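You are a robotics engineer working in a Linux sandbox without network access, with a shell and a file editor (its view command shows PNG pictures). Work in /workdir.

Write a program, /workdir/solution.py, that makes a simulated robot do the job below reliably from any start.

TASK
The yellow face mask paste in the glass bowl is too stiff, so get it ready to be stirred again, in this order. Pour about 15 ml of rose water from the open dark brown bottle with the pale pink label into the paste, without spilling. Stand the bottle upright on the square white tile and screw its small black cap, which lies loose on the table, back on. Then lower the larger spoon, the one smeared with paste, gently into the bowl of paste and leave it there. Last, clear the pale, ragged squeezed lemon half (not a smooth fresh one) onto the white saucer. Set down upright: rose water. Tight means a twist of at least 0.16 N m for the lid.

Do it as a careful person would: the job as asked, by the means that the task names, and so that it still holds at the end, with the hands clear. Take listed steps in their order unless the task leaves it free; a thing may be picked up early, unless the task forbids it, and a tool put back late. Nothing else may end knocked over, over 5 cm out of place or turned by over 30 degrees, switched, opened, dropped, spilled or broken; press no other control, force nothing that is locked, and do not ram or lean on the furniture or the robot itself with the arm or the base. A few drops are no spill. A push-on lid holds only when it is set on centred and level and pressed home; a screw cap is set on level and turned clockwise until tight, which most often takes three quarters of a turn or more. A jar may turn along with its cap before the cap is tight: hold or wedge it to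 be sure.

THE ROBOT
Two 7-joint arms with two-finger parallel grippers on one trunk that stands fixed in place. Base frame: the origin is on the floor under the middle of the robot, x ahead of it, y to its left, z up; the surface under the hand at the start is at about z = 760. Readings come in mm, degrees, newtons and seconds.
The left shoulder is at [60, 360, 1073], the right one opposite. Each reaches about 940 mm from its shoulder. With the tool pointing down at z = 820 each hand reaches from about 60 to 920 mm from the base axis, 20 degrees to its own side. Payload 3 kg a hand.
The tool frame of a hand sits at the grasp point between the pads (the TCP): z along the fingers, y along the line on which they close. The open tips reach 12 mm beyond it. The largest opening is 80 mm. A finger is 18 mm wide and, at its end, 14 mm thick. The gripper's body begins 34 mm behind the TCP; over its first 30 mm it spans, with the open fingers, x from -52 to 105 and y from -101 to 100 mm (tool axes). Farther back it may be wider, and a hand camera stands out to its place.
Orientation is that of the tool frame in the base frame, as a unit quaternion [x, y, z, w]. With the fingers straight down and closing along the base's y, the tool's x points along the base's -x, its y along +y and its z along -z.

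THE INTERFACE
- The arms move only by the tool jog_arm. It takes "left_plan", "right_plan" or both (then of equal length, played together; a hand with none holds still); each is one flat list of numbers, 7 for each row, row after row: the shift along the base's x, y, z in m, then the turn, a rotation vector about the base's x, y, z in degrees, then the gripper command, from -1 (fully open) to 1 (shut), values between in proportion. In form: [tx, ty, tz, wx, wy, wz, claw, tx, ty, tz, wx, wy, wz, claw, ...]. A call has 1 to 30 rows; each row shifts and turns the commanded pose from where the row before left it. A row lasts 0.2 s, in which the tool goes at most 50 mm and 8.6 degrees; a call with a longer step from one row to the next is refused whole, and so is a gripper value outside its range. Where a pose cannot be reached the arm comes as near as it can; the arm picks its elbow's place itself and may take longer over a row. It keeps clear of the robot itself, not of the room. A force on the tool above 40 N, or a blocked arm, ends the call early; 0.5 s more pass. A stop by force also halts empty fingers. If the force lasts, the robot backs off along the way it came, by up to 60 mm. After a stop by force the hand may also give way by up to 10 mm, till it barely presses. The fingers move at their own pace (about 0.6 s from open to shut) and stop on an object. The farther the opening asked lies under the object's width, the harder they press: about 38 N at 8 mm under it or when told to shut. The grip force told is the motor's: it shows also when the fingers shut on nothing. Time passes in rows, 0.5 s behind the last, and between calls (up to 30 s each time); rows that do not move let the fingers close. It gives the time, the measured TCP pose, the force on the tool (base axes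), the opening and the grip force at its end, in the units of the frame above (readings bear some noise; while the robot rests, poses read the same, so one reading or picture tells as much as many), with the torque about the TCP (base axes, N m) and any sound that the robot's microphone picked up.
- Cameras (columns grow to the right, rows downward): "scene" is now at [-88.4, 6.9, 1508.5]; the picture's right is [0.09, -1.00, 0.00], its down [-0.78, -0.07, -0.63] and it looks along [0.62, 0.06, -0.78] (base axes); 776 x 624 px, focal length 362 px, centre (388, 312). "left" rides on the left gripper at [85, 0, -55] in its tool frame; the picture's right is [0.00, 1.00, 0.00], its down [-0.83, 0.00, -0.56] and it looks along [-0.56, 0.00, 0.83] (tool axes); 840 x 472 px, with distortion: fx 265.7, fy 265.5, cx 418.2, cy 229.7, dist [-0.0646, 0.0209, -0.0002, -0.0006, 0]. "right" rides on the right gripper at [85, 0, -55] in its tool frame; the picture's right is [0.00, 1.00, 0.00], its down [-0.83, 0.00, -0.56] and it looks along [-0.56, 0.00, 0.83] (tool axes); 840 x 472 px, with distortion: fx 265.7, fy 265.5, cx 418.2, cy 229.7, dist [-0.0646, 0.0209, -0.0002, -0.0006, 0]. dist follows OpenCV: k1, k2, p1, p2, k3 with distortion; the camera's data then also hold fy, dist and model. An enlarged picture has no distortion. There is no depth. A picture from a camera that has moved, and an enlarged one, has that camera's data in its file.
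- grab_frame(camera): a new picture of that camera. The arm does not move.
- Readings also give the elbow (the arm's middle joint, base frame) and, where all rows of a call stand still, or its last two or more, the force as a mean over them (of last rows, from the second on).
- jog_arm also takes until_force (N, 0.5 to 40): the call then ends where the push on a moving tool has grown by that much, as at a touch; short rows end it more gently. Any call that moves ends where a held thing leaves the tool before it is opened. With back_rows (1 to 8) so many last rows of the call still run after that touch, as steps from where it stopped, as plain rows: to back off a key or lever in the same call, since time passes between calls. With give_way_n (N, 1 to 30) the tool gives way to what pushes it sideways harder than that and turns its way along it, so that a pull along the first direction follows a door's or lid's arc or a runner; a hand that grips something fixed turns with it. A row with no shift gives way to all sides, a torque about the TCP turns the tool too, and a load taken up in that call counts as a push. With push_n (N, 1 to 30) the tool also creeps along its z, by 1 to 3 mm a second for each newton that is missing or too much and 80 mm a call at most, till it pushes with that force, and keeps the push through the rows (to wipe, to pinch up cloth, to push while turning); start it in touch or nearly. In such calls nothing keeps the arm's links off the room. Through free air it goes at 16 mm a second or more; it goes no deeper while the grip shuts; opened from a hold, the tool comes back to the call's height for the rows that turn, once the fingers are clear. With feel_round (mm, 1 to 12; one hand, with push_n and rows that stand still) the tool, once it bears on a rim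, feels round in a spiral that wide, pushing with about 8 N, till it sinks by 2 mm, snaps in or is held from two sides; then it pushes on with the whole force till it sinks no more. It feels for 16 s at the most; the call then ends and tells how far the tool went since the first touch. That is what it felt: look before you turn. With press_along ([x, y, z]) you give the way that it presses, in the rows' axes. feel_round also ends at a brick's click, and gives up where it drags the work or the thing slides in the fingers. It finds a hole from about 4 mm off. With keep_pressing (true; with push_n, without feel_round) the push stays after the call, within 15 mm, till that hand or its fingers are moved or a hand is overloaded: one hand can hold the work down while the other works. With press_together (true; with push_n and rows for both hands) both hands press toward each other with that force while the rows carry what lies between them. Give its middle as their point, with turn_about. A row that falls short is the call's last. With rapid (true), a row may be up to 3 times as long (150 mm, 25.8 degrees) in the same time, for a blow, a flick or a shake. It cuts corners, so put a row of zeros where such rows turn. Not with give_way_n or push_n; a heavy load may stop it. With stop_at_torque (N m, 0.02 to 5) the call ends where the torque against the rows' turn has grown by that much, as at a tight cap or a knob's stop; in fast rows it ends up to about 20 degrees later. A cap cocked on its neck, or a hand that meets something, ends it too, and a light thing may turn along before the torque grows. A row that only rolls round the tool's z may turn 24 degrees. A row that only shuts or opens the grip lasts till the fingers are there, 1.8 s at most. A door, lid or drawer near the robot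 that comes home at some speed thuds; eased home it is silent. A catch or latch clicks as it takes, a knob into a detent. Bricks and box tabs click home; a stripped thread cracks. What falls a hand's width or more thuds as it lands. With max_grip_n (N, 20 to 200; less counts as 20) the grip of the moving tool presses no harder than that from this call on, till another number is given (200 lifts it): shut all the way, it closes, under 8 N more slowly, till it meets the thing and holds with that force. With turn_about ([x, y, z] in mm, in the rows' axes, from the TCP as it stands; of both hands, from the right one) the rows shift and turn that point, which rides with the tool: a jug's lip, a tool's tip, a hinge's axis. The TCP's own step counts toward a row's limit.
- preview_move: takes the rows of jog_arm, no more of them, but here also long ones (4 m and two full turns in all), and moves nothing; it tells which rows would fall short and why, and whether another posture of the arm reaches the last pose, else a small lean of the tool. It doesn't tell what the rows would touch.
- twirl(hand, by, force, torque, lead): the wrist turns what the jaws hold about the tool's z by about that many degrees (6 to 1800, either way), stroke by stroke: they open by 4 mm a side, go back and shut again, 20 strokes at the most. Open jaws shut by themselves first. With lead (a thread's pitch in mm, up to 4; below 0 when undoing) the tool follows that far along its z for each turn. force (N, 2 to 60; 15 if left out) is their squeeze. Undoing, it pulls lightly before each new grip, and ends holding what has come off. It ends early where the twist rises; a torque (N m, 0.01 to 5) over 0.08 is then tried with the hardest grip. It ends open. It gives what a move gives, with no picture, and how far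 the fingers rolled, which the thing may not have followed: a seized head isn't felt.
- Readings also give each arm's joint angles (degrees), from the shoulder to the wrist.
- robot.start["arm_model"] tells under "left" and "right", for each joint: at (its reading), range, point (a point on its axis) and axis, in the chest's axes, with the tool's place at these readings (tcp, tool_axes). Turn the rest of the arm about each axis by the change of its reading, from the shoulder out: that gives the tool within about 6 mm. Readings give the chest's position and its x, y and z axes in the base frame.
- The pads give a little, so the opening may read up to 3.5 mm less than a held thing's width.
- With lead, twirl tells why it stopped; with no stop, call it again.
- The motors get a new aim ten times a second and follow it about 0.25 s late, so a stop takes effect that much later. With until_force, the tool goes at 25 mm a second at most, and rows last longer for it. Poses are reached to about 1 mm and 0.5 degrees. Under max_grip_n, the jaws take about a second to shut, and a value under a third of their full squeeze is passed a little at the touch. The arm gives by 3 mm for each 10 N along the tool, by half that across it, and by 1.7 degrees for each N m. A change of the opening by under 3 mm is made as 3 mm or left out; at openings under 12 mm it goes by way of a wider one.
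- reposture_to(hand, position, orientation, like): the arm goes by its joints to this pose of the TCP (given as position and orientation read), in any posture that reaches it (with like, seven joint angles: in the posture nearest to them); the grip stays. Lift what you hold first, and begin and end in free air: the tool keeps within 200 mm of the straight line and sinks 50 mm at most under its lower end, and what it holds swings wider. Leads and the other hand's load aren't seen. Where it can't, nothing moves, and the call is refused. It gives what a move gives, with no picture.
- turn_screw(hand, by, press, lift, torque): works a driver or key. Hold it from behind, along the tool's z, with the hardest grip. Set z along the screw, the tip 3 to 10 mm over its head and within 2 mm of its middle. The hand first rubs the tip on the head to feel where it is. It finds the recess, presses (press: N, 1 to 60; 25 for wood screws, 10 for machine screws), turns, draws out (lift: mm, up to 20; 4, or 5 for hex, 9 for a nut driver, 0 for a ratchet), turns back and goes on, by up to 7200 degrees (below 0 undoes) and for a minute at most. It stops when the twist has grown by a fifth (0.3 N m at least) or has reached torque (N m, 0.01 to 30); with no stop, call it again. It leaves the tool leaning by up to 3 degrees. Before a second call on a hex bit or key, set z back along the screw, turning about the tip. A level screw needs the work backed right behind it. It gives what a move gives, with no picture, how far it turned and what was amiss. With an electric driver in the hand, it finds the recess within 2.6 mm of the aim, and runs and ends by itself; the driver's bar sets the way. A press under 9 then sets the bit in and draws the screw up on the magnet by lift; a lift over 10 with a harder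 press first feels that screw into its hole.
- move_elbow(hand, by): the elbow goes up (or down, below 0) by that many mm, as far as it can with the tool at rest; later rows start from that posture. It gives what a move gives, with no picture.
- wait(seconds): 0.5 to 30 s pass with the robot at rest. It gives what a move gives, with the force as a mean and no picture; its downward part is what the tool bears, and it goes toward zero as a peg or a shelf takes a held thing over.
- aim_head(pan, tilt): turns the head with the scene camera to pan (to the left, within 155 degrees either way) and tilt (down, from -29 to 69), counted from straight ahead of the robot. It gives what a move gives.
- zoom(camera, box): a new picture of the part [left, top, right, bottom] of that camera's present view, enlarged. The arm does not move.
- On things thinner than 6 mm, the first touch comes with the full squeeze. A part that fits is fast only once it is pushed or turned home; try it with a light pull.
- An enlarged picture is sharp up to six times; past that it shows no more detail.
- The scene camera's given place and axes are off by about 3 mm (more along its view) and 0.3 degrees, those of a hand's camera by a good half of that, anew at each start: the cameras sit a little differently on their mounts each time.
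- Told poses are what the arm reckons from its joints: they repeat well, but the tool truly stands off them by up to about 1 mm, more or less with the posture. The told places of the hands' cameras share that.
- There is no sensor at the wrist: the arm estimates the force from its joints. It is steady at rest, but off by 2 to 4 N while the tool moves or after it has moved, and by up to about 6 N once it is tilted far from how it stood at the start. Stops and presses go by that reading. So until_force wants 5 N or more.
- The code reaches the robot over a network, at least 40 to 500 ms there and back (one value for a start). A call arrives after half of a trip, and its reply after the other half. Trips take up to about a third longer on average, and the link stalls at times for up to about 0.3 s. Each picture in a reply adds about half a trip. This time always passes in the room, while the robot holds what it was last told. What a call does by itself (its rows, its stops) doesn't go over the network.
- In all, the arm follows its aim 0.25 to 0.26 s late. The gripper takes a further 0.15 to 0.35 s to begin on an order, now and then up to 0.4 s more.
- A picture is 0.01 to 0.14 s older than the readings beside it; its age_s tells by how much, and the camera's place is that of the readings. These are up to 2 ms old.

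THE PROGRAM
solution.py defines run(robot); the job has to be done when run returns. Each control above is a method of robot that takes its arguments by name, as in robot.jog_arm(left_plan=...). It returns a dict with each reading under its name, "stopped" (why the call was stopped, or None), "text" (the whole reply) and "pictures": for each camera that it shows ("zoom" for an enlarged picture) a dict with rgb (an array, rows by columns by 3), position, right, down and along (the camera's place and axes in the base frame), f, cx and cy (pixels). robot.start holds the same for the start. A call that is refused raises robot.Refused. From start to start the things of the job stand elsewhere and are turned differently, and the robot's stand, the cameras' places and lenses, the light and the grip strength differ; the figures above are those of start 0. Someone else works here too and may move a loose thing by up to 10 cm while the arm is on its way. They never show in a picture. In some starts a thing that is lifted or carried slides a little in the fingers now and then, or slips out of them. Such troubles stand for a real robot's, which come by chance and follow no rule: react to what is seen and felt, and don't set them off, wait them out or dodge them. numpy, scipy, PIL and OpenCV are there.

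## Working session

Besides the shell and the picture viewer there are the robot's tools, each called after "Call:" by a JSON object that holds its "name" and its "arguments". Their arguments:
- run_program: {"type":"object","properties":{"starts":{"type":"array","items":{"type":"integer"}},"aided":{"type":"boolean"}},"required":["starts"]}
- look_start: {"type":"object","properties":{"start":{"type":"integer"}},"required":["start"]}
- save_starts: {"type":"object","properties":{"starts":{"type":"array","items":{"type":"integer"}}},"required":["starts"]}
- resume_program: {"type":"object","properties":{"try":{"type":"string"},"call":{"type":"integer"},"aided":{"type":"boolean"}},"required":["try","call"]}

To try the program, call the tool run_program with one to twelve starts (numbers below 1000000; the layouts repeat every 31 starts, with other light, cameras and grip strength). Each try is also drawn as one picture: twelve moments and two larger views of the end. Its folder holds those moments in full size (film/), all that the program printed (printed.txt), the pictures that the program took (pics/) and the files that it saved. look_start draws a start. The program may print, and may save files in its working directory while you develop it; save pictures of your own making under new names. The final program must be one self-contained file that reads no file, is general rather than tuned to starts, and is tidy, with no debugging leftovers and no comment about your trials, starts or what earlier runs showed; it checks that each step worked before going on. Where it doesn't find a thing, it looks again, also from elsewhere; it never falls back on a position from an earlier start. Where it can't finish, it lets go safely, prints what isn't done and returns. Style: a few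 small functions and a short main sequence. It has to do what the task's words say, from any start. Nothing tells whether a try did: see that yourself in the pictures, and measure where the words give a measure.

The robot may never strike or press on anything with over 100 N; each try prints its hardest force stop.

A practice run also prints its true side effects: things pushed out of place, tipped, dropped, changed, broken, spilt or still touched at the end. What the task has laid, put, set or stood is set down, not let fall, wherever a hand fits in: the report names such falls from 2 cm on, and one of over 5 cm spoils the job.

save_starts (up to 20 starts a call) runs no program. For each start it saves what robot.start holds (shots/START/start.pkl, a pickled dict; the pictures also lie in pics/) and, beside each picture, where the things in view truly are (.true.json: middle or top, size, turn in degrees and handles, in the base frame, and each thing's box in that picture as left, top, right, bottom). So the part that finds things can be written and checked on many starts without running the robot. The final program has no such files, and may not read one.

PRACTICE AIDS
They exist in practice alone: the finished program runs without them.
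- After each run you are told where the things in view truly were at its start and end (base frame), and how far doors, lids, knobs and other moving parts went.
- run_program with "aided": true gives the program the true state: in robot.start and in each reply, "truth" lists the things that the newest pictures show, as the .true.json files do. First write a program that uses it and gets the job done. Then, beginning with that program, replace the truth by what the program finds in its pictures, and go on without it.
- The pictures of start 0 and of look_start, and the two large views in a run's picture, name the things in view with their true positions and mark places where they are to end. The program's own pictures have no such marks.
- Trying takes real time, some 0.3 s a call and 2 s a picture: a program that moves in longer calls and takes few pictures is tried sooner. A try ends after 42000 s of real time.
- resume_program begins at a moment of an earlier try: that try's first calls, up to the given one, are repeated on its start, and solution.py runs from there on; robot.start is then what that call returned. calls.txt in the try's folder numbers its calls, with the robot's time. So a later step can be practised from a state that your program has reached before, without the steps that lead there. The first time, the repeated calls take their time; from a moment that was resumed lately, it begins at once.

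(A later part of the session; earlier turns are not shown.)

```bash
cd /workdir && wc -l src/* && cat src/a_motion.py
```

```text
  279 src/a_motion.py
  246 src/b_vision.py
  147 src/c_rig.py
  361 src/d_steps.py
 1033 total
"""Pours rose water into the paste, caps the bottle on the tile, lays the spoon in the bowl and clears the lemon.

Lengths are in mm and angles in degrees, in the base frame. A pose is (position, rotation matrix).
"""
from collections import namedtuple
from itertools import product

import cv2
import numpy as np
from scipy import ndimage, optimize
from scipy.spatial.transform import Rotation

TABLE = 760.0
UP = np.array([0.0, 0.0, 1.0])
MIDDLE = np.array([640.0, 0.0, TABLE])
SAFE = TABLE + 200
OPEN = 80.0


class Trouble(Exception):
    """A step cannot be finished."""


# ---------------------------------------------------------------- geometry

def unit(v):
    return v / np.linalg.norm(v)


def heading(yaw):
    return np.array([np.cos(np.radians(yaw)), np.sin(np.radians(yaw)), 0.0])


def bearing(v):
    return np.degrees(np.arctan2(v[1], v[0]))


def at(point, z):
    return np.array([point[0], point[1], z], float)


def apart(a, b):
    return float(np.hypot(a[0] - b[0], a[1] - b[1]))


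def spin(axis, angle):
    return Rotation.from_rotvec(np.asarray(axis) * angle, degrees=True).as_matrix()


def tip(yaw, angle):
    """The turn that leans an upright thing toward yaw."""
    return spin(heading(yaw + 90), angle)


def aim(yaw, pitch):
    """Fingers toward yaw and pitched down, jaws level, the camera on the upper side."""
    return tip(yaw, pitch) @ np.column_stack([UP, heading(yaw - 90), heading(yaw)])


def shifted(pose, shift):
    return pose[0] + shift, pose[1]


def backed(pose, distance):
    return shifted(pose, -distance * pose[1][:, 2])


def turned(pose, rotation, pivot):
    return pivot + rotation @ (pose[0] - pivot), rotation @ pose[1]


def raised(pose):
    return at(pose[0], max(pose[0][2], SAFE)), pose[1]


def difference(a, b):
    """The shift and the turn that lead from one pose to another."""
    return b[0] - a[0], Rotation.from_matrix(b[1] @ a[1].T).as_rotvec(degrees=True)


def balls(radius, *corners, step=20):
    """Spheres (x, y, z, radius) along the line between two corners."""
    a, b = np.array(corners[0], float), np.array(corners[-1], float)
    return [(*p, radius) for p in np.linspace(a, b, int(np.linalg.norm(b - a) / step) + 1)]


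HAND = np.array(balls(19, (0, -84, -52), (0, 84, -52), step=14) + balls(25, (0, -76, -80), (0, 76, -80))
                + balls(22, (-36, 0, -64)) + balls(22, (93, 0, -66)) + balls(14, (35, 0, -92), (60, 0, -84))
                + balls(22, (0, -70, -125), (0, 70, -125), step=35) + balls(47, (0, 0, -140), (0, 0, -230), step=45))


def fingers(opening, with_bottle):
    pairs = [(0, s * (opening / 2 + y), z, r) for s in (1, -1) for y, z, r in ((7, 2, 10), (9, -11, 11), (14, -24, 13))]
    return np.array(pairs + [(-30, 0, 12, 20) if with_bottle else pairs[0]])


# ---------------------------------------------------------------- arms

class Arm:
    """Moves one arm, and foresees with its joint model where the links would go."""

    def __init__(self, rig, side):
        start = rig.robot.start
        model, chest, axes = start['arm_model'][side], np.array(start['chest position']), np.array(start['chest axes'])
        self.rig, self.side, self.opening, self.taken_at, self.has_bottle = rig, side, OPEN, None, False
        self.zero, self.limits = np.radians(model['at']), np.radians(model['range'])
        self.points, self.axes = np.array(model['point']) @ axes + chest, np.array(model['axis']) @ axes
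        self.axes /= np.linalg.norm(self.axes, axis=1, keepdims=True)
        self.tool = np.array(model['tcp']) @ axes + chest, (np.array(model['tool_axes']) @ axes).T
        self.sign = 1 if side == 'left' else -1
        self.home, self.posture = (np.array([400.0, 440.0 * self.sign, 1120.0]), aim(180 - 25 * self.sign, 90)), None
        self.camera = reframed(start['pictures'][side], *self.pose)
        self.camera_error = mounting_error(self.camera)

    def read(self, name):
        return np.array(self.rig.state[f'{self.side}_{name}'], float)

    @property
    def pose(self):
        return self.read('position'), Rotation.from_quat(self.read('orientation')).as_matrix()

    @property
    def joints(self):
        return np.radians(self.read('joint angles'))

    @property
    def width(self):
        return float(self.read('width'))

    @property
    def other(self):
        return self.rig.left if self is self.rig.right else self.rig.right

    @property
    def lens(self):
        """The data of the hand's camera where it is now."""
        position, rotation = self.pose
        return reframed(self.camera, -position @ rotation, rotation.T)

    def rows(self, route, speed, swing):
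        """Rows that go straight from pose to pose, by at most speed mm and swing degrees each."""
        rows = []
        for shift, turn in map(difference, [self.pose, *route], route):
            count = int(max(np.linalg.norm(shift) / speed, np.linalg.norm(turn) / swing)) + 1
            rows += [[*shift / count / 1000, *turn / count, 1 - 2 * self.opening / OPEN]] * count
        return rows

    def play(self, rows, control='jog_arm', **options):
        return self.rig.call(control, **{self.side + '_plan': np.ravel(rows).tolist()}, **options)

    def move(self, *route, speed=35, swing=7):
        """Goes along a route and makes sure of the arrival."""
        rows = self.rows(route, speed, swing)
        for i in range(0, len(rows), 30):
            if self.play(rows[i:i + 30])['stopped']:
                raise Trouble(f'the {self.side} arm has {self.rig.state["stopped"]}')
        shift, turn = difference(self.pose, route[-1])
        if np.linalg.norm(shift) > 6 or np.linalg.norm(turn) > 4:
            raise Trouble(f'the {self.side} hand fell short of its aim')

    def go(self, pose, **pace):
        self.move(*self.way(pose), **pace)

    def go_home(self):
        """Moves out of the scene camera's view, and into a posture that leaves all joints room."""
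        if np.linalg.norm(self.pose[0] - self.home[0]) > 5:
            self.move(raised(self.pose))
            if self.posture is None or self.has_bottle or self.foresee([[self.home]], self.rig.posts(), self.width, alone=True) > 0.2:
                self.go(self.home, speed=45, swing=8)
        if self.posture is None:
            self.posture = self.joints
        if not self.has_bottle and (np.abs(self.joints - self.posture).max() > 0.6 or np.linalg.norm(self.pose[0] - self.home[0]) > 20):
            self.rig.call('reposture_to', hand=self.side, position=self.home[0].tolist(),
                          orientation=Rotation.from_matrix(self.home[1]).as_quat().tolist(), like=np.degrees(self.posture).tolist())

    def touch_down(self, pose, margin):
        """Lowers the hand to a pose, slowly for the last margin, and stops where it bears on something."""
        self.move(shifted(pose, margin * UP), speed=15)
        for _ in range(2):
            self.play(self.rows([shifted(pose, -3 * UP)], 3, 2), until_force=5)
            if self.pose[0][2] < pose[0][2] + 3:
                return

    def rest(self, rows=1, **options):
        return self.play(self.rows([self.pose], 1, 1) * rows, **options)

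    def open(self, opening):
        self.opening, self.taken_at, self.has_bottle = min(opening, OPEN), None, False
        self.rest()

    def shut(self, force, narrowest, widest):
        """Closes the jaws with that force on a thing of known width."""
        self.opening = 0.0
        self.rest(max_grip_n=force)
        if not narrowest < self.width < widest:
            raise Trouble(f'the {self.side} hand closed to {self.width:.0f} mm and has missed')

    def winding(self, pose):
        """The hand's turn about the vertical, counted on the side that the wrist can turn to."""
        m = pose[1] @ aim(0, 90).T
        middle = bearing(pose[0] - self.points[0]) + 180 - 33 * self.sign
        return middle + (bearing([m[0, 0] + m[1, 1], m[1, 0] - m[0, 1]]) - middle + 180) % 360 - 180

    def way(self, goal, start=None):
        """Poses that lead over everything on the table to a goal. A wide turn is made at middle reach with the fingers down."""
        a, b = raised(start or self.pose), raised(goal)
        yaws = np.linspace(self.winding(a), self.winding(b), 3)
        if self.has_bottle or np.ptp(yaws) < 45:
            return [a, a, b, b, b, goal]
        spots = np.linspace(a[0], b[0], 5)[1:4]
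        outward = (spots - self.points[0]) * (1, 1, 0)
        reach = np.linalg.norm(outward, axis=1, keepdims=True)
        spots += outward * (reach.clip(380, 680) / reach - 1)
        return [a, *((spot, aim(yaw, 90)) for spot, yaw in zip(spots, yaws)), b, goal]

    def forward(self, q):
        """Tool position, tool axes, joint points and joint axes for each row of joint angles."""
        turns = Rotation.from_rotvec(((q - self.zero)[..., None] * self.axes).reshape(-1, 3)).as_matrix().reshape(-1, 7, 3, 3)
        rot, shift, points, axes = np.tile(np.eye(3), (len(q), 1, 1)), np.zeros((len(q), 3)), [], []
        for i in range(7):
            points.append(rot @ self.points[i] + shift)
            axes.append(rot @ self.axes[i])
            rot = rot @ turns[:, i]
            shift = points[-1] - rot @ self.points[i]
        return rot @ self.tool[0] + shift, rot @ self.tool[1], np.stack(points, 1), np.stack(axes, 1)

    def solve(self, q, position, rotation):
        """Least-motion joint angles for nearby poses, and by how far each is missed."""
        for _ in range(4):
            p, r, points, axes = self.forward(q)
            error = np.hstack([(position - p) / 300, Rotation.from_matrix(rotation @ r.mT).as_rotvec()])
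            jacobian = np.concatenate([np.cross(axes, p[:, None] - points) / 300, axes], 2)
            step = (jacobian @ np.linalg.solve(jacobian.mT @ jacobian + 1e-3 * np.eye(6), error[..., None]))[..., 0]
            q = np.clip(q + np.clip(step, -0.4, 0.4), *self.limits.T)
        return q, 300 * np.linalg.norm(error, axis=1)

    def body(self, q, opening):
        """Spheres that cover fingers, hand, wrist and forearm, for each row of joint angles."""
        p, r, points, _ = self.forward(q)
        parts = np.vstack([fingers(opening, self.has_bottle), HAND])
        forearm = [points[:, 4] + (points[:, 3] - points[:, 4]) * k for k in np.linspace(0, 1, 7)]
        centres = np.concatenate([p[:, None] + parts[:, :3] @ r.mT, np.stack(forearm, 1)], 1)
        return centres, np.r_[parts[:, 3], np.full(7, 62.0)]

    def foresee(self, routes, posts, opening, alone=False):
        """Rates routes of equally many poses: 1 with ample margin to joint limits, table, posts and other arm, below 0 if blocked."""
        q = np.tile(self.joints, (len(routes), 1))
        p, r = self.forward(q)[:2]
        others, radii = self.other.body(self.other.joints[None], self.other.width)
        rating, padded = np.ones(len(routes)), radii + 20 * (radii > 40)
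        for poses in zip(*(self.way(route[0]) + route[1:] for route in routes)):
            shift = np.array([pose[0] for pose in poses]) - p
            turn = Rotation.from_matrix(np.array([pose[1] for pose in poses]) @ r.mT).as_rotvec()
            count = int(max(np.linalg.norm(shift, axis=1).max() / 50, np.linalg.norm(turn, axis=1).max() / 0.25)) + 1
            for _ in range(count):
                p, r = p + shift / count, Rotation.from_rotvec(turn / count).as_matrix() @ r
                q, miss = self.solve(q, p, r)
                centres, radii = self.body(q, opening)
                free = np.minimum(q - self.limits[:, 0], self.limits[:, 1] - q).min(1)
                gaps = np.linalg.norm(centres[:, :, None] - others, axis=3) - padded - padded[:, None]
                rating = np.min([rating, np.degrees(np.minimum(free, q[:, 3] - 0.7)) / 20, 1.5 - miss / 2,
                                 room(centres, radii, posts) / 20, gaps.min((1, 2)) / 10 + 100 * alone], 0)
        return rating

    def reaches(self, route):
        rows = self.rows(self.way(route[0]) + route[1:], 1000, 170)
        return 'fall short' not in self.play(rows[:30], 'preview_move')['text']


def room(centres, radii, posts):
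    """The least gap of each set of spheres to the table (fingers apart) and to posts (x, y, radius, top)."""
    gaps = np.where(np.arange(len(radii)) < 7, 99, 2 * (centres[..., 2] - radii - TABLE))
    x, y, radius, top = np.array([*posts, (0, 0, 0, 0)], np.float32).T
    low = centres[..., 2] - radii < top.max() + 20
    near, size = centres[low].astype(np.float32), np.broadcast_to(radii, low.shape)[low]
    beside, above = np.hypot(near[:, :1] - x, near[:, 1:2] - y) - radius, near[:, 2:] - top
    distance = np.hypot(np.maximum(beside, 0), np.maximum(above, 0)) + np.minimum(np.maximum(beside, above), 0)
    gaps[low] = np.minimum(gaps[low], distance.min(1) - size)
    return gaps.min(1)
```

```bash
cd /workdir && cat src/c_rig.py
```

```text
# ---------------------------------------------------------------- robot and table

Option = namedtuple('Option', 'arm route cost', defaults=[0])


class Rig:
    """The robot with its latest readings, and what it has seen on the table."""

    def __init__(self, robot):
        self.robot, self.state, self.head = robot, dict(robot.start), None
        self.left, self.right = Arm(self, 'left'), Arm(self, 'right')
        self.loose, self.seen, self.fixed = list(THINGS), {}, []
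        self.floors, self.goal_depth = dict.fromkeys(THINGS, TABLE), None

    def call(self, control, **arguments):
        reply = getattr(self.robot, control)(**arguments)
        self.state.update(reply)
        return reply

    def photo(self, camera, box=None):
        """A new picture, or the enlarged part of one, with a hand camera's place put right."""
        reply = self.call('zoom', camera=camera, box=box) if box else self.call('grab_frame', camera=camera)
        picture = reply['pictures']['zoom' if box else camera]
        if camera == 'scene':
            return picture
        arm = getattr(self, camera)
        return dict(picture, position=picture['position'] + arm.pose[1] @ arm.camera_error)

    def zoom(self, camera, centre, radius, height=0):
        """An enlarged picture of an upright cylinder, as far as the camera sees it."""
        lens = self.head if camera == 'scene' else getattr(self, camera).lens
        ring = centre + radius * np.array([heading(yaw) for yaw in range(0, 360, 15)])
        pixels = project(lens, np.vstack([ring, ring + height * UP])).clip(0, lens['rgb'].shape[1::-1])
        box = [int(v) for v in (*pixels.min(0), *pixels.max(0))]
        return self.photo(camera, box if np.ptp(pixels, axis=0).min() > 12 else None)

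    def inspect(self, name, camera, place):
        """A close look for a thing at a place."""
        kind, place = THINGS[name], at(place, self.floors[name])
        return detect(self.zoom(camera, place, kind.extent + 30, kind.height), name, place, 25)

    def scan(self, name, camera, centre, reach, picture=None):
        """Looks over an area, then closely at its likeliest spots: the thing's sight, or None."""
        picture = picture or self.zoom(camera, centre, reach + THINGS[name].extent, THINGS[name].height)
        taken = self.posts_of('bowl') if name in ('lemon', 'spoon', 'empty bowl') else []
        for _ in range(3):
            guess = detect(picture, name, at(centre, self.floors[name]), reach, taken)
            sight = self.inspect(name, camera, guess.place) if guess.score > 0.1 else guess
            if sight.score > THINGS[name].least:
                return sight
            taken.append((*guess.place[:2], 30, 0))
        return None

    def locate(self, name, camera):
        """Sees a thing again: where it was, even if half hidden, or as far off as someone may have put it."""
        place = self.seen.pop(name).place
        sight = self.inspect(name, camera, place)
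        if sight.score < THINGS[name].least * (0.55 if apart(sight.place, place) < 4 else 1):
            sight = self.scan(name, camera, place, 130)
        if not sight:
            raise Trouble(f'the {name} is no longer to be seen where it was')
        self.seen[name] = sight
        return sight

    def posts_of(self, name):
        if name not in self.seen:
            return []
        (place, yaw, _), kind = self.seen[name], THINGS[name]
        stations = np.arange(0, 150, 20) if name == 'spoon' else [0]
        return [(*(place - back * heading(yaw))[:2], kind.radius, place[2] + kind.height) for back in stations]

    def posts(self, *but):
        return self.fixed + [post for name in self.seen if name not in but for post in self.posts_of(name)]

    def settle(self, *names):
        """From now on these things are only obstacles."""
        for name in names:
            self.fixed += self.posts_of(name)
            self.seen.pop(name, None)
            self.loose.remove(name)

    def choose(self, options, posts, opening):
        """The option with the most room, less its cost, that the robot's own preview confirms."""
        rated = []
        for arm in {option.arm for option in options}:
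            own = [option for option in options if option.arm is arm]
            rated += zip(arm.foresee([option.route for option in own], posts, opening), own)
        rated.sort(key=lambda pair: pair[1].cost - pair[0] if pair[0] > 0.2 else 2 - pair[0])
        for rating, option in rated[:15]:
            if rating > -0.3 and option.arm.reaches(option.route):
                return option
        raise Trouble('there is no free way for the hand')


def survey(rig, *needed):
    """Finds the loose things from the head; the hands' cameras then search the table for needed ones that it misses."""
    for arm in (rig.left, rig.right):
        arm.go_home()
    if rig.head is None:
        rig.call('aim_head', pan=0, tilt=48)
        rig.head = rig.photo('scene')
    picture = rig.zoom('scene', MIDDLE, 480)
    for name in rig.loose:
        sight = rig.scan(name, 'scene', MIDDLE, 560, picture)
        if sight:
            rig.seen[name] = sight
    if not rig.fixed:
        rig.fixed = obstacles([rig.head, rig.photo('left'), rig.photo('right')], rig.posts())
    for name in needed:
        if name not in rig.seen:
            rig.seen[name] = hunt(rig, name)


def hunt(rig, name):
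    """Searches the table part by part, each from above with the nearer hand's camera."""
    for x, y in ((-180, -100), (-180, 100), (120, -100), (120, 100), (0, -300), (0, 300)):
        arm, place = rig.left if y > 0 else rig.right, MIDDLE + (x, y, 0)
        yaws = bearing(arm.home[0] - place) + np.arange(-45, 46, 15)
        lookouts = [Option(arm, [(at(place + 200 * heading(yaw), TABLE + 300), aim(yaw, 90))]) for yaw in yaws]
        arm.go(rig.choose(lookouts, rig.posts(), OPEN).route[0], speed=45, swing=8)
        sight = rig.scan(name, arm.side, place, 220)
        arm.go_home()
        if sight:
            return sight
    raise Trouble(f'the {name} is nowhere to be seen')


def approach(rig, name, plan, looks):
    """Follows a plan's route for its first poses, looking at the thing from each and planning anew if it has been moved.

    Tells the arm and the rest of the route, fitted to the last look.
    """
    for _ in range(4):
        arm, route, _ = plan(rig.seen[name])
        for i in range(looks):
            arm.move(route[i], speed=20) if i else arm.go(route[0])
            before, now = rig.seen[name], rig.locate(name, arm.side)
            turn = (now.yaw - before.yaw + 180) % 360 - 180 if name == 'spoon' else 0
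            if apart(before.place, now.place) > (15 if i else 30) or abs(turn) > 12:
                arm.move(*route[:i][::-1], raised(route[0]), speed=20)
                break
            route = [turned(shifted(pose, now.place - before.place), spin(UP, turn), now.place) for pose in route]
        else:
            return arm, route[looks:]
    raise Trouble(f'the {name} does not stay put')
```

```bash
cd /workdir && sed -n 1,330p src/d_steps.py
```

```text
def lift(rig, arm, name):
    """Raises a thing that has just been gripped, and remembers where it can be put back."""
    arm.taken_at = arm.pose
    del rig.seen[name]
    arm.move(shifted(arm.pose, 60 * UP), speed=15)


def release(arm, gap):
    """Opens the jaws by gap and backs out along the fingers."""
    arm.open(arm.width + gap)
    arm.move(backed(arm.pose, 75), speed=15)


def let_go(arm):
    """Puts back what the hand still carries, and draws the hand clear."""
    if arm.taken_at is not None and arm.width > 3:
        arm.go(shifted(arm.taken_at, 40 * UP))
        arm.touch_down(arm.taken_at, 25)
    if arm.pose[0][2] < SAFE - 30:
        release(arm, 24)
    arm.open(OPEN)


# ---------------------------------------------------------------- rose water

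YAWS = np.arange(50, 410, 10)
DOSE = 15000 / (np.pi * 19.25 ** 2)
MOUTH = 53 * UP @ aim(0, 22)


def find_ring(rig, guess, radii):
    """Where a level ring just under the right hand's camera is."""
    centre, score = fit(rig.zoom('right', guess, radii[-1] + 14), guess, np.outer(radii, CIRCLE), 10, 0.15, 1.25)
    if score < 0.35:
        raise Trouble('the top of the bottle is not where it should be')
    return centre


def find_mouth(rig):
    return find_ring(rig, rig.right.pose[0] + 53 * UP, (11.5, 13.55))


def grip_bottle(rig, sequels):
    """Grips the bottle from the side with the right hand; sequels tell for each allowed yaw what is to follow, and at what cost."""
    def plan(sight):
        holds = {yaw: (at(sight.place, rig.floors['bottle'] + 50), aim(yaw, 22)) for yaw in sequels}
        return rig.choose([Option(rig.right, [shifted(backed(hold, 80), 110 * UP), backed(hold, 80), hold, raised(hold), *sequels[yaw].route],
                                  sequels[yaw].cost) for yaw, hold in holds.items()], rig.posts('bottle'), OPEN)

    arm, (hold, *_) = approach(rig, 'bottle', plan, 2)
    arm.move(hold, speed=12)
    arm.move((at(find_mouth(rig), hold[0][2]), hold[1]), speed=4)
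    arm.shut(35, 38, 47)


def peeking(place, yaw):
    """The pose from which the hand's camera sees a place past the bottle, which leans too little to run."""
    return at(place - 60 * heading(yaw), TABLE + 150), aim(yaw, 67)


def pouring(bowl, yaw, roll, mouth, angle):
    """The hand's pose with the bottle tilted by angle, its lip over the paste and its side clear of the rim."""
    cos, sin, toward = *heading(angle)[:2], yaw - roll
    lip = bowl - 18 * heading(toward) + (60 + (39 * cos + 8) / sin) * UP
    rotation = tip(toward, angle) @ aim(yaw, 22)
    return lip - tip(toward, angle) @ heading(toward) * 11.5 - rotation @ mouth, rotation


def pourings(rig, mouth, angle, now):
    """Ways to pour for each yaw and roll of the hand: a look, the tilt and the way back."""
    bowl, options = rig.seen['bowl'].place, []
    for yaw, roll in product(YAWS, range(-60, 61, 20)):
        leaning, low, brim, tilted = (pouring(bowl, yaw, roll, mouth, a) for a in (45, 58, angle - 8, angle))
        leaning, upright = shifted(leaning, 35 * UP), (at(bowl - 25 * heading(yaw), TABLE + 140), aim(yaw, 22))
        options.append(Option(rig.right, [peeking(bowl, yaw), leaning, low, brim, tilted, low, leaning, upright], abs(roll) / 150 + abs(yaw - now) / 400))
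    return options


def take_bottle(rig):
    """Picks the bottle up by a grip from which the wrist can go on to pour."""
    if rig.right.has_bottle:
        return
    survey(rig, 'bottle', 'bowl', 'tile')
    routes = [option.route for option in pourings(rig, MOUTH, 86, 0)]
    ratings, sequels = rig.right.foresee(routes, rig.posts('bottle'), 42), {}
    for yaw in YAWS:
        options = pourings(rig, MOUTH, 86, yaw)
        sequels[yaw] = options[np.argmax(ratings - [option.cost for option in options])]
    grip_bottle(rig, sequels)
    rig.right.has_bottle = True
    lift(rig, rig.right, 'bottle')


def measure_bottle(rig):
    """Of the bottle held upright: its mouth in the tool's frame, and how deep the settled water stands under the mouth."""
    rig.call('wait', seconds=5)
    mouth, (position, rotation) = find_mouth(rig), rig.right.pose
    depth = np.mean([liquid_depth(rig.zoom('right', mouth, 14), mouth) for _ in range(3)])
    if np.isnan(depth):
        raise Trouble('the level of the rose water is not to be seen')
    return (mouth - position) @ rotation, depth


def draining(depth):
    """The tilt at which the bottle runs down to that depth."""
    return 53.5 + depth / 2.3


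def tilt_bottle(rig, mouth, angle):
    """Tilts the bottle over the bowl until the flow has ended, and brings it upright again."""
    def plan(_):
        return rig.choose(pourings(rig, mouth, angle, rig.right.winding(rig.right.pose)), rig.posts(), 42)

    arm, (leaning, low, brim, tilted, *back) = approach(rig, 'bowl', plan, 1)
    arm.move(leaning, low, brim, speed=12, swing=3)
    arm.move(tilted, swing=0.8)
    rig.call('wait', seconds=5)
    arm.move(*back, speed=12, swing=4)


def pour(rig):
    """Pours in portions, each aimed by what the one before has taken out of the bottle."""
    take_bottle(rig)
    mouth, depth = measure_bottle(rig)
    rig.goal_depth, bias = rig.goal_depth or depth + DOSE, 0
    for _ in range(7):
        lacking = rig.goal_depth - depth
        if lacking < 1.2:
            return
        angle = draining(depth + (0.7 if lacking > 8 else 1) * lacking) + bias
        tilt_bottle(rig, mouth, angle)
        mouth, depth = measure_bottle(rig)
        bias = 0.3 * bias + 0.7 * (angle - draining(depth))
    raise Trouble('too little rose water has run out')


def stand_bottle(rig):
    take_bottle(rig)
    mouth = (find_mouth(rig) - rig.right.pose[0]) @ rig.right.pose[1]

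    def plan(sight):
        poses = [(sight.place + 110 * UP - aim(yaw, 22) @ mouth, aim(yaw, 22)) for yaw in YAWS]
        return rig.choose([Option(rig.right, [peeking(sight.place, yaw), shifted(pose, 60 * UP), pose, backed(pose, 75)],
                                  abs(yaw - rig.right.winding(rig.right.pose)) / 400) for yaw, pose in zip(YAWS, poses)], rig.posts('tile'), OPEN)

    arm, (above, standing, _) = approach(rig, 'tile', plan, 1)
    arm.move(above, speed=15, swing=5)
    arm.touch_down(standing, 15)
    arm.open(OPEN)
    rig.seen['bottle'] = Sight(at(find_mouth(rig), TABLE), 0, 1)
    release(arm, 0)
    arm.move(shifted(arm.pose, 70 * UP))
    if apart(rig.locate('tile', 'right').place, rig.seen['bottle'].place) > 22:
        raise Trouble('the bottle does not stand on the middle of the tile')
    rig.floors['bottle'] = TABLE + 7
    rig.settle('tile')


# ---------------------------------------------------------------- cap

SKEWS = np.arange(-40, 41, 10)


def take_cap(rig):
    def plan(sight):
        holds = {yaw: (sight.place + 17 * UP, aim(yaw, 40)) for yaw in YAWS}
        return rig.choose([Option(rig.left, [shifted(backed(hold, 110), 70 * UP), backed(hold, 60), hold, raised(hold)], abs(yaw - 350) / 600)
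                           for yaw, hold in holds.items()], rig.posts('cap'), 60)

    rig.left.opening = 60
    arm, (hold, _) = approach(rig, 'cap', plan, 2)
    arm.move(hold, speed=10)
    arm.shut(25, 28, 36)
    lift(rig, arm, 'cap')
    arm.go_home()


def capping(mouth, yaw):
    """The left hand's poses: beside the mouth, over it, at both ends of a stroke, and away."""
    over, end = (mouth + 24 * UP, aim(yaw, 40)), (mouth, aim(yaw - 20, 40))
    return [shifted(over, -80 * heading(yaw)), over, (mouth, aim(yaw + 20, 40)), end, backed(end, 75)]


def hold_bottle(rig):
    """Grips the standing bottle from a side that leaves the left hand a way to the cap from the other."""
    mouth = at(rig.seen['bottle'].place, rig.floors['bottle'] + 103)
    ratings = rig.left.foresee([capping(mouth, yaw + 180) for yaw in YAWS], rig.posts('bottle'), 44, alone=True)
    ratings = ndimage.grey_dilation(ratings, structure=-np.abs(SKEWS) / 120, mode='wrap')
    grip_bottle(rig, {yaw: Option(rig.right, [], 1 - rating + abs(yaw - 110) / 600)
                      for yaw, rating in zip(YAWS, ratings) if rating > min(0.2, ratings.max() - 0.1)})


def set_cap_on(rig, mouth, over):
    """Centres the cap over the neck as the holding hand's camera shows it and presses it on, feeling round if it catches."""
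    arm = rig.left
    for feeling in ({}, {}, {'feel_round': 3}):
        arm.move(over, speed=8)
        top = find_ring(rig, over[0] + 3 * UP, (16.2,))
        arm.move(shifted(arm.pose, mouth + 22 * UP - top), speed=3)
        arm.rest(12, push_n=7, press_along=[0, 0, -1], **feeling)
        arm.rest(3, push_n=1, press_along=[0, 0, -1])
        if find_ring(rig, mouth + 9 * UP, (16.2,))[2] - mouth[2] < 10:
            return
        arm.move(shifted(arm.pose, (over[0][2] - arm.pose[0][2]) * UP), speed=5)
    raise Trouble('the cap does not go onto the neck')


def stroke(rig, start, angle):
    """Grips the cap, turns it clockwise and lets go; tells the twist that both hands bore at the end."""
    def twist():
        return (rig.left.read('torque')[2] - rig.right.read('torque')[2]) / 2

    arm = rig.left
    arm.move(start)
    arm.shut(25, 28, 36)
    arm.play(arm.rows([turned(shifted(start, -angle / 90 * UP), spin(UP, -angle), start[0])], 5, 4.5))
    loaded = twist()
    arm.open(44)
    return loaded - twist()


def cap_bottle(rig):
    survey(rig, 'bottle', 'cap')
    take_cap(rig)
    hold_bottle(rig)
    arm, mouth, facing = rig.left, find_mouth(rig), bearing(-rig.right.pose[1][:, 2])
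    options = [Option(arm, capping(mouth, facing + skew), abs(skew) / 120) for skew in SKEWS]
    beside, over, start, *_ = rig.choose(options, rig.posts('bottle'), 44).route
    arm.go(beside)
    set_cap_on(rig, mouth, over)
    arm.open(44)
    firm = 0
    for count in range(16):
        twist = stroke(rig, shifted(start, (1 - 0.5 * min(count, 6)) * UP), 15 if firm else 40)
        firm = firm + 1 if twist > 0.25 else 0
        if firm == 2:
            break
    release(arm, 10)
    top = find_ring(rig, mouth + 4 * UP, (16.2,))
    release(rig.right, 40)
    if firm < 2 or top[2] - mouth[2] > 5.5:
        raise Trouble('the cap has not come tight')
    rig.settle('bottle', 'cap')


# ---------------------------------------------------------------- spoon and lemon

def spoon_in_bowl(bowl, yaw, spoon, hold):
    """The hand's pose when the held spoon rests in the bowl, its head toward yaw and its handle on the rim."""
    middle = spoon.place - 61 * heading(spoon.yaw) + 7 * UP
    pose = turned(hold, tip(yaw, 26) @ spin(UP, yaw - spoon.yaw), middle)
    return shifted(pose, bowl + 47 * UP - 49 * heading(yaw) - middle)


def spoon_layings(rig, arm, spoon, hold, step):
    """Ways to lower the spoon into the bowl, at a cost where its handle would be in the way of the lemon."""
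    bowl, later = rig.seen['bowl'].place, rig.posts_of('lemon') + rig.posts_of('saucer')
    for yaw in range(-180, 180, step):
        pose = spoon_in_bowl(bowl, yaw, spoon, hold)
        crowding = sum(max(0, 1.5 - apart(bowl - 120 * heading(yaw), post) / 90) for post in later)
        yield Option(arm, [shifted(pose, 70 * UP), pose, backed(pose, 75)], crowding)


def lay_spoon(rig):
    def plan_taking(sight):
        options = []
        for arm, pitch, flip in product((rig.left, rig.right), (45, 52, 60, 80, 100, 115), (0, 180)):
            hold = sight.place - 96 * heading(sight.yaw) + 15 * UP, aim(sight.yaw, pitch) @ spin(UP, flip)
            taking = [backed(shifted(hold, 30 * heading(sight.yaw)), 125), shifted(hold, 40 * UP), hold]
            options += [Option(arm, taking + arm.way(route[0], hold) + route[1:], cost + abs(pitch - 75) / 150)
                        for _, route, cost in spoon_layings(rig, arm, sight, hold, 20)]
        option = rig.choose(options, rig.posts('spoon'), 36)
        option.arm.opening = 44
        return option

    survey(rig, 'spoon', 'bowl')
    rig.left.go(shifted(rig.left.home, (-80, 220, 30)))
    arm, (above, hold, *_) = approach(rig, 'spoon', plan_taking, 1)
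    arm.move(above, speed=25)
    arm.move(hold, speed=8)
    arm.shut(25, 5, 14)
    spoon = rig.seen['spoon']
    lift(rig, arm, 'spoon')
    _, (resting, _) = approach(rig, 'bowl', lambda _: rig.choose(list(spoon_layings(rig, arm, spoon, hold, 10)), rig.posts(), 26), 1)
    arm.move(shifted(resting, 25 * UP), speed=12)
    arm.move(resting, speed=4)
    release(arm, 17)
    bowl = rig.locate('bowl', arm.side).place
    rig.fixed += [(*(bowl + k * (resting[0] - bowl))[:2], 18, TABLE + 60 * k) for k in (1, 1.3, 1.6)]
    rig.settle('spoon', 'bowl')


def clear_lemon(rig):
    stances = [aim(yaw, pitch) for yaw in range(-180, 180, 15) for pitch in (48, 55, 65, 80)]

    def plan_laying(sight, arms, upward):
        options = []
        for arm, rotation in product(arms, stances):
            pose = at(sight.place - 20 * rotation[:, 2], TABLE + 22), rotation
            options.append(Option(arm, [backed(pose, 110), shifted(pose, 40 * UP), pose, backed(pose, 75)], np.linalg.norm(rotation[2] - upward)))
        return rig.choose(options, rig.posts('lemon', 'saucer'), 66)

    def plan_taking(sight):
        arm, route, _ = plan_laying(rig.seen['saucer'], (rig.left, rig.right), aim(0, 80)[2])
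        holds, laying = [(sight.place + 17 * UP, rotation) for rotation in stances], route[0]
        arm.opening = OPEN
        return rig.choose([Option(arm, [backed(hold, 140), backed(hold, 60), hold, *arm.way(laying, hold)], np.linalg.norm(hold[1][2] - laying[1][2]))
                           for hold in holds], rig.posts('lemon'), OPEN)

    survey(rig, 'lemon', 'saucer')
    arm, (hold, *_) = approach(rig, 'lemon', plan_taking, 2)
    arm.move(hold, speed=10)
    arm.shut(20, 25, 66)
    lift(rig, arm, 'lemon')
    _, (_, resting, _) = approach(rig, 'saucer', lambda sight: plan_laying(sight, [arm], hold[1][2]), 1)
    arm.touch_down(resting, 22)
    release(arm, 16)
    lemon = rig.inspect('lemon', arm.side, resting[0])
    if lemon.score < 0.4 or apart(lemon.place, rig.locate('saucer', arm.side).place) > 40:
        raise Trouble('the lemon does not lie on the saucer')


# ---------------------------------------------------------------- the job

STEPS = {
    'pour the rose water': pour,
    'stand the bottle on the tile': stand_bottle,
    'screw the cap on': cap_bottle,
```

```bash
cd /workdir && sed -n 330,400p src/d_steps.py; cat src/b_vision.py
```

```text
    'screw the cap on': cap_bottle,
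    'lay the spoon in the bowl': lay_spoon,
    'clear the lemon onto the saucer': clear_lemon,
}


def clear_hands(rig):
    for action, arm in product((let_go, Arm.go_home), (rig.left, rig.right)):
        try:
            action(arm)
        except (Trouble, rig.robot.Refused) as trouble:
            print(f'While clearing the hands: {trouble}')


def attempt(rig, name):
    """Tries a step up to four times, with the hands cleared after each failure."""
    for _ in range(4):
        try:
            STEPS[name](rig)
            return True
        except (Trouble, rig.robot.Refused) as trouble:
            print(f'Trying to {name}: {trouble}')
            clear_hands(rig)
    return False


def run(robot):
    rig, remaining = Rig(robot), list(STEPS)
    while remaining and attempt(rig, remaining[0]):
        del remaining[0]
    clear_hands(rig)
    print('Not done: ' + '; '.join(remaining) if remaining else 'Done.')


# ---------------------------------------------------------------- seeing

def project(picture, points):
    """Pixel columns and rows of points; far outside the picture for what lies behind the camera."""
    ray = np.asarray(points) - picture['position']
    depth = np.maximum(ray @ picture['along'], 1e-3)
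    x, y = np.clip(ray @ picture['right'] / depth, -3, 3), np.clip(ray @ picture['down'] / depth, -3, 3)
    if picture.get('dist') is not None:
        k1, k2, p1, p2, k3 = picture['dist']
        r = x * x + y * y
        gain = 1 + k1 * r + k2 * r ** 2 + k3 * r ** 3
        x, y = x * gain + 2 * p1 * x * y + p2 * (r + 2 * x * x), y * gain + p1 * (r + 2 * y * y) + 2 * p2 * x * y
    return np.stack([picture['cx'] + picture['f'] * x, picture['cy'] + picture.get('fy', picture['f']) * y], -1)


def colours(picture, points, grain):
    """The colours seen at a table of points, smoothed to their spacing; zero outside the picture."""
    pixel = np.linalg.norm(points.mean((0, 1)) - picture['position']) / picture['f']
    image = cv2.GaussianBlur(picture['rgb'].astype(np.float32), (0, 0), max(0.5, 0.4 * grain / pixel))
    return cv2.remap(image, project(picture, points).astype(np.float32), None, cv2.INTER_LINEAR)


class Map:
    """A picture laid onto level planes round a spot, so that things show in their true shape."""

    def __init__(self, picture, centre, reach, grain):
        steps = np.arange(-int(reach / grain), int(reach / grain) + 1) * grain
        self.picture, self.grain, self.floor = picture, grain, centre[2]
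        self.spots = centre[0] + 1j * centre[1] + steps[:, None] + 1j * steps

    def layer(self, height):
        level = np.full(self.spots.shape, self.floor + height)
        return colours(self.picture, np.dstack([self.spots.real, self.spots.imag, level]), self.grain)

    def share(self, mask, outer, inner=0):
        """How much of a disc or ring round each spot the mask covers."""
        steps = np.arange(-int(outer / self.grain), int(outer / self.grain) + 1) * self.grain
        radius = np.hypot(steps[:, None], steps)
        ring = ((radius >= inner) & (radius <= outer)).astype(np.float32)
        return cv2.filter2D(mask.astype(np.float32), -1, ring / ring.sum()).clip(0, 1)

    def edges(self, height):
        """Edge directions as doubled angles, near length 1 where an edge stands out of the grain."""
        shade = self.layer(height).mean(2)
        inside = ndimage.binary_erosion(shade > 0, iterations=4)
        along_x, along_y = np.gradient(ndimage.gaussian_filter(np.log(shade + 8), 0.8))
        slope = (along_x + 1j * along_y) * inside
        floor = 2 * np.median(np.abs(slope[inside])) + 1e-4 if inside.any() else 1
        return ndimage.gaussian_filter(slope ** 2 / (np.abs(slope) ** 2 + floor ** 2), 0.7)

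    def match(self, edges, outline):
        """For each spot, how well closed outlines laid there run along the edges."""
        normals = (np.roll(outline, 1, -1) - np.roll(outline, -1, -1)) * 1j
        cells, half = outline / self.grain, int(np.abs(outline).max() / self.grain) + 1
        kernel = np.zeros((2 * half + 1,) * 2, complex)
        np.add.at(kernel, (np.rint(cells.real).astype(int) + half, np.rint(cells.imag).astype(int) + half), normals ** 2 / np.abs(normals))
        kernel /= np.abs(normals).sum()
        return sum(cv2.filter2D(part(edges).astype(np.float32), -1, part(kernel), borderType=cv2.BORDER_CONSTANT)
                   for part in (np.real, np.imag))


def yellow(rgb, least_blue=0.0):
    red, green, blue = np.moveaxis(rgb, -1, 0)
    return (red > 90) & (green > 0.78 * red) & (green < 1.12 * red) & (blue < np.maximum(0.77 * green, 2 * green - 275)) & (blue > least_blue * red)


def white(rgb):
    return (rgb.min(-1) > 115) & (rgb.min(-1) > 0.8 * rgb.max(-1))


def stone(rgb):
    """The usual colour of the dark table top."""
    shade = rgb.mean(-1)
    dark = (shade > 0) & (shade < 110)
    return np.median(rgb[dark], 0) + 1 if dark.any() else np.full(3, 50.0)


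def darker(rgb, ratio):
    return (rgb.mean(-1) > 0) & (rgb.mean(-1) < ratio * stone(rgb).mean())


def reddish(rgb):
    red, green, _ = np.moveaxis(ndimage.gaussian_filter(rgb, (0.7, 0.7, 0)) / stone(rgb), -1, 0)
    return ramp((red - green) / np.maximum(green, 0.7), 0.03, 0.085)


def ramp(value, low, high):
    return np.clip((value - low) / (high - low), 0, 1)


def bottle_cue(view):
    def glass(z, radius):
        layer = view.layer(z)
        return view.share(np.maximum(reddish(layer) * darker(layer, 1.5), darker(layer, 0.5)), radius)

    body = [view.share(np.maximum(reddish(layer), ~darker(layer, 1.8)), 21) for layer in map(view.layer, (2, 35))]
    return ramp(np.prod(body, 0) * (glass(66, 20) * glass(80, 14) * glass(103, 13)) ** 0.5, 0, 0.4)


def cap_cue(view):
    top = view.layer(20)
    return ramp(view.share(darker(top, 1.15) & ~darker(top, 0.4), 14), 0.6, 0.95)


def bowl_cue(view):
    return ramp(view.share(yellow(view.layer(15), 0.35), 30), 0.05, 0.25)


def glass_cue(view):
    return (1 - bowl_cue(view)) * (1 - tile_cue(view))


def tile_cue(view):
    return ramp(view.share(white(view.layer(7)), 46), 0.2, 0.6)


def saucer_cue(view):
    return ramp(view.share(white(view.layer(15)), 68), 0.2, 0.6)


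def spoon_cue(view):
    paste = yellow(view.layer(7), 0.35)
    return ramp(view.share(paste, 16), 0.1, 0.3) * ramp(view.share(paste, 40, 30), 0.3, 0.1)


def lemon_cue(view):
    layer = view.layer(16)
    peel = yellow(layer, 0.32)
    return ramp(view.share(peel, 20), 0.6, 0.9) * ramp(view.share(yellow(layer), 27), 0, 1) * ramp(view.share(peel, 44, 36), 0.4, 0.1)


def polygon(*corners):
    return np.concatenate([np.linspace(a, b, int(2 * abs(b - a)) + 1, endpoint=False) for a, b in zip(corners, corners[1:] + corners[:1])])


CIRCLE = np.exp(2j * np.pi * np.arange(360) / 360)
SPOON_HEAD = 27 * CIRCLE.real + 17j * CIRCLE.imag * (1 - 0.12 * CIRCLE.real)


class Kind(namedtuple('Kind', 'radius height level outline symmetry cue grain least')):
    """A thing's size; its outline at some level and the turn that repeats it; its colour cue; search grain and least score."""

    @property
    def extent(self):
        return self.radius + 15 if self.outline is None else max(self.radius, np.abs(self.outline).max())


THINGS = {
    'bottle': Kind(22, 103, 103, 12.5 * CIRCLE, 0, bottle_cue, 1, 0.4),
    'cap': Kind(17, 20, 20, 16.2 * CIRCLE, 0, cap_cue, 1.2, 0.42),
    'bowl': Kind(57, 48, 47, 55.5 * CIRCLE, 0, bowl_cue, 2, 0.42),
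    'empty bowl': Kind(57, 48, 47, 55.5 * CIRCLE, 0, glass_cue, 2, 0.4),
    'tile': Kind(62, 7, 6, polygon(50 + 50j, -50 + 50j, -50 - 50j, 50 - 50j), 90, tile_cue, 3, 0.6),
    'saucer': Kind(75, 20, 18, 74 * CIRCLE, 0, saucer_cue, 3, 0.6),
    'spoon': Kind(18, 14, 9, polygon(*SPOON_HEAD[190::10], *SPOON_HEAD[:171:10], -60 + 3j, -148 + 6.5j, -148 - 6.5j, -60 - 3j), 360, spoon_cue, 3, 0.55),
    'lemon': Kind(30, 32, 16, None, 0, lemon_cue, 2, 0.6),
}
Sight = namedtuple('Sight', 'place yaw score')


def search(picture, kind, centre, reach, grain, yaws, taken):
    """The best place and turn for a kind of thing within reach of centre, outside the taken posts."""
    view = Map(picture, centre, reach + kind.extent + 25, grain)
    cue = kind.cue(view) * (np.abs(view.spots - complex(*centre[:2])) <= reach)
    for x, y, radius, _ in taken:
        cue *= np.abs(view.spots - complex(x, y)) > radius
    edges, best = view.edges(kind.level), Sight(centre, 0, -1)
    for yaw in yaws:
        score = cue if kind.outline is None else cue * view.match(edges, kind.outline * np.exp(1j * np.radians(yaw)))
        if score.max() > best.score:
            peak = view.spots.flat[score.argmax()]
            weight = np.maximum(score - 0.85 * score.max() + 1e-9, 0) * (np.abs(view.spots - peak) < 4 * grain)
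            spot = (view.spots * weight).sum() / weight.sum()
            best = Sight(np.array([spot.real, spot.imag, centre[2]]), yaw, float(score.max()))
    return best


def detect(picture, name, centre, reach, taken=()):
    """Searches coarsely, then finely round the best find."""
    kind = THINGS[name]
    rough = search(picture, kind, centre, reach, kind.grain, np.arange(0, kind.symmetry + 1, 4), taken)
    yaws = rough.yaw + np.arange(-3, 4) if kind.symmetry else [0]
    return search(picture, kind, rough.place, 4 * kind.grain, kind.grain / 2, yaws, taken)


def fit(picture, centre, outlines, reach, grain, span):
    """The place in space of level outlines near centre, and their score; their apparent size tells their height."""
    view = Map(picture, centre, reach + span * np.abs(outlines).max() + 10 * grain, grain)
    edges, near, finds = view.edges(0), np.abs(view.spots - complex(*centre[:2])) < reach, []
    for scale in np.geomspace(1 / span, span, 41):
        score = near * view.match(edges, scale * np.array(outlines))
        weight = np.maximum(score - 0.9 * score.max(), 0) + 1e-12
        finds.append((score.max(), scale, (view.spots * weight).sum() / weight.sum()))
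    score, scale, spot = np.array(finds).T
    weight = np.maximum(score.real - 0.85 * score.real.max(), 0) + 1e-12
    spot, scale = np.average(spot, weights=weight), np.average(scale.real, weights=weight)
    seen = np.array([spot.real, spot.imag, centre[2]])
    return picture['position'] + (seen - picture['position']) / scale, score.real.max()


def reframed(picture, origin, axes):
    """The picture with its camera's data told in another frame."""
    return dict(picture, position=(picture['position'] - origin) @ axes, **{key: picture[key] @ axes for key in ('right', 'down', 'along')})


def mounting_error(picture):
    """How far a hand's camera sits from its told place, in the tool's frame, as the open fingers in its picture show."""
    side = polygon(38.6 - 14.8j, 47.6 - 5.8j, 48.3 - 5.8j, 48.3 + 9.4j, 53.2 + 9.4j, 53.2 - 5.8j, 54.8 - 5.8j, 65.5 - 21.5j)
    true = np.array([0, -1.1, 10.9])
    seen, score = fit(reframed(picture, 0, np.eye(3)[:, [1, 2, 0]]), true, [side, -side.conj()], 8, 0.4, 1.1)
    return np.roll(true - seen, 1) * (score > 0.3)


def liquid_depth(picture, mouth):
    """How far under the mouth the grey water meets the dark far wall; not a number if that is not seen."""
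    depths = np.arange(30, 100, 0.1)
    rays = np.array([heading(bearing(mouth - picture['position']) + a) for a in range(-40, 41)])
    wall = ndimage.gaussian_filter(colours(picture, mouth + 19.25 * rays[:, None] - depths[:, None] * UP, 0.1).mean(2), 2)
    water = np.median(wall[:, -40:])
    edges = [depths[dry][-1] for dry in wall < 0.65 * water if dry.any()]
    return np.median(edges) if len(edges) > 30 and water > 30 else np.nan


def obstacles(pictures, known):
    """Posts for the other things on the table: columns that look unlike stone in every picture."""
    views = [Map(picture, MIDDLE, 900, 10) for picture in pictures]
    spots = views[0].spots
    inner = np.abs(spots - complex(*MIDDLE[:2])) < 250

    def plain(view, z):
        tint = view.layer(z) / stone(view.layer(0)[inner])
        return (tint.min(2) > 0) & (tint.max(2) < 1.5)

    labels, _ = ndimage.label(ndimage.binary_opening(plain(views[0], 0), np.ones((7, 7))))
    top = np.uint8(labels == np.bincount(labels[inner & (labels > 0)], minlength=1).argmax())
    solid = ndimage.binary_erosion(cv2.fillConvexPoly(top, cv2.boxPoints(cv2.minAreaRect(cv2.findNonZero(top))).astype(np.int32), 1), iterations=3)
    for x, y, radius, _ in known:
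        solid &= np.abs(spots - complex(x, y)) > radius + 25
    heights = np.zeros(spots.shape)
    for z in range(30, 110, 10):
        solid &= ~ndimage.binary_erosion(np.any([plain(view, z) for view in views], 0))
        heights[solid] = z + 5
    heights = ndimage.maximum_filter(ndimage.grey_opening(heights, 3), 2)[::2, ::2]
    return [(spot.real, spot.imag, 10, TABLE + z) for spot, z in zip(spots[::2, ::2].flat, heights.flat) if z]
```

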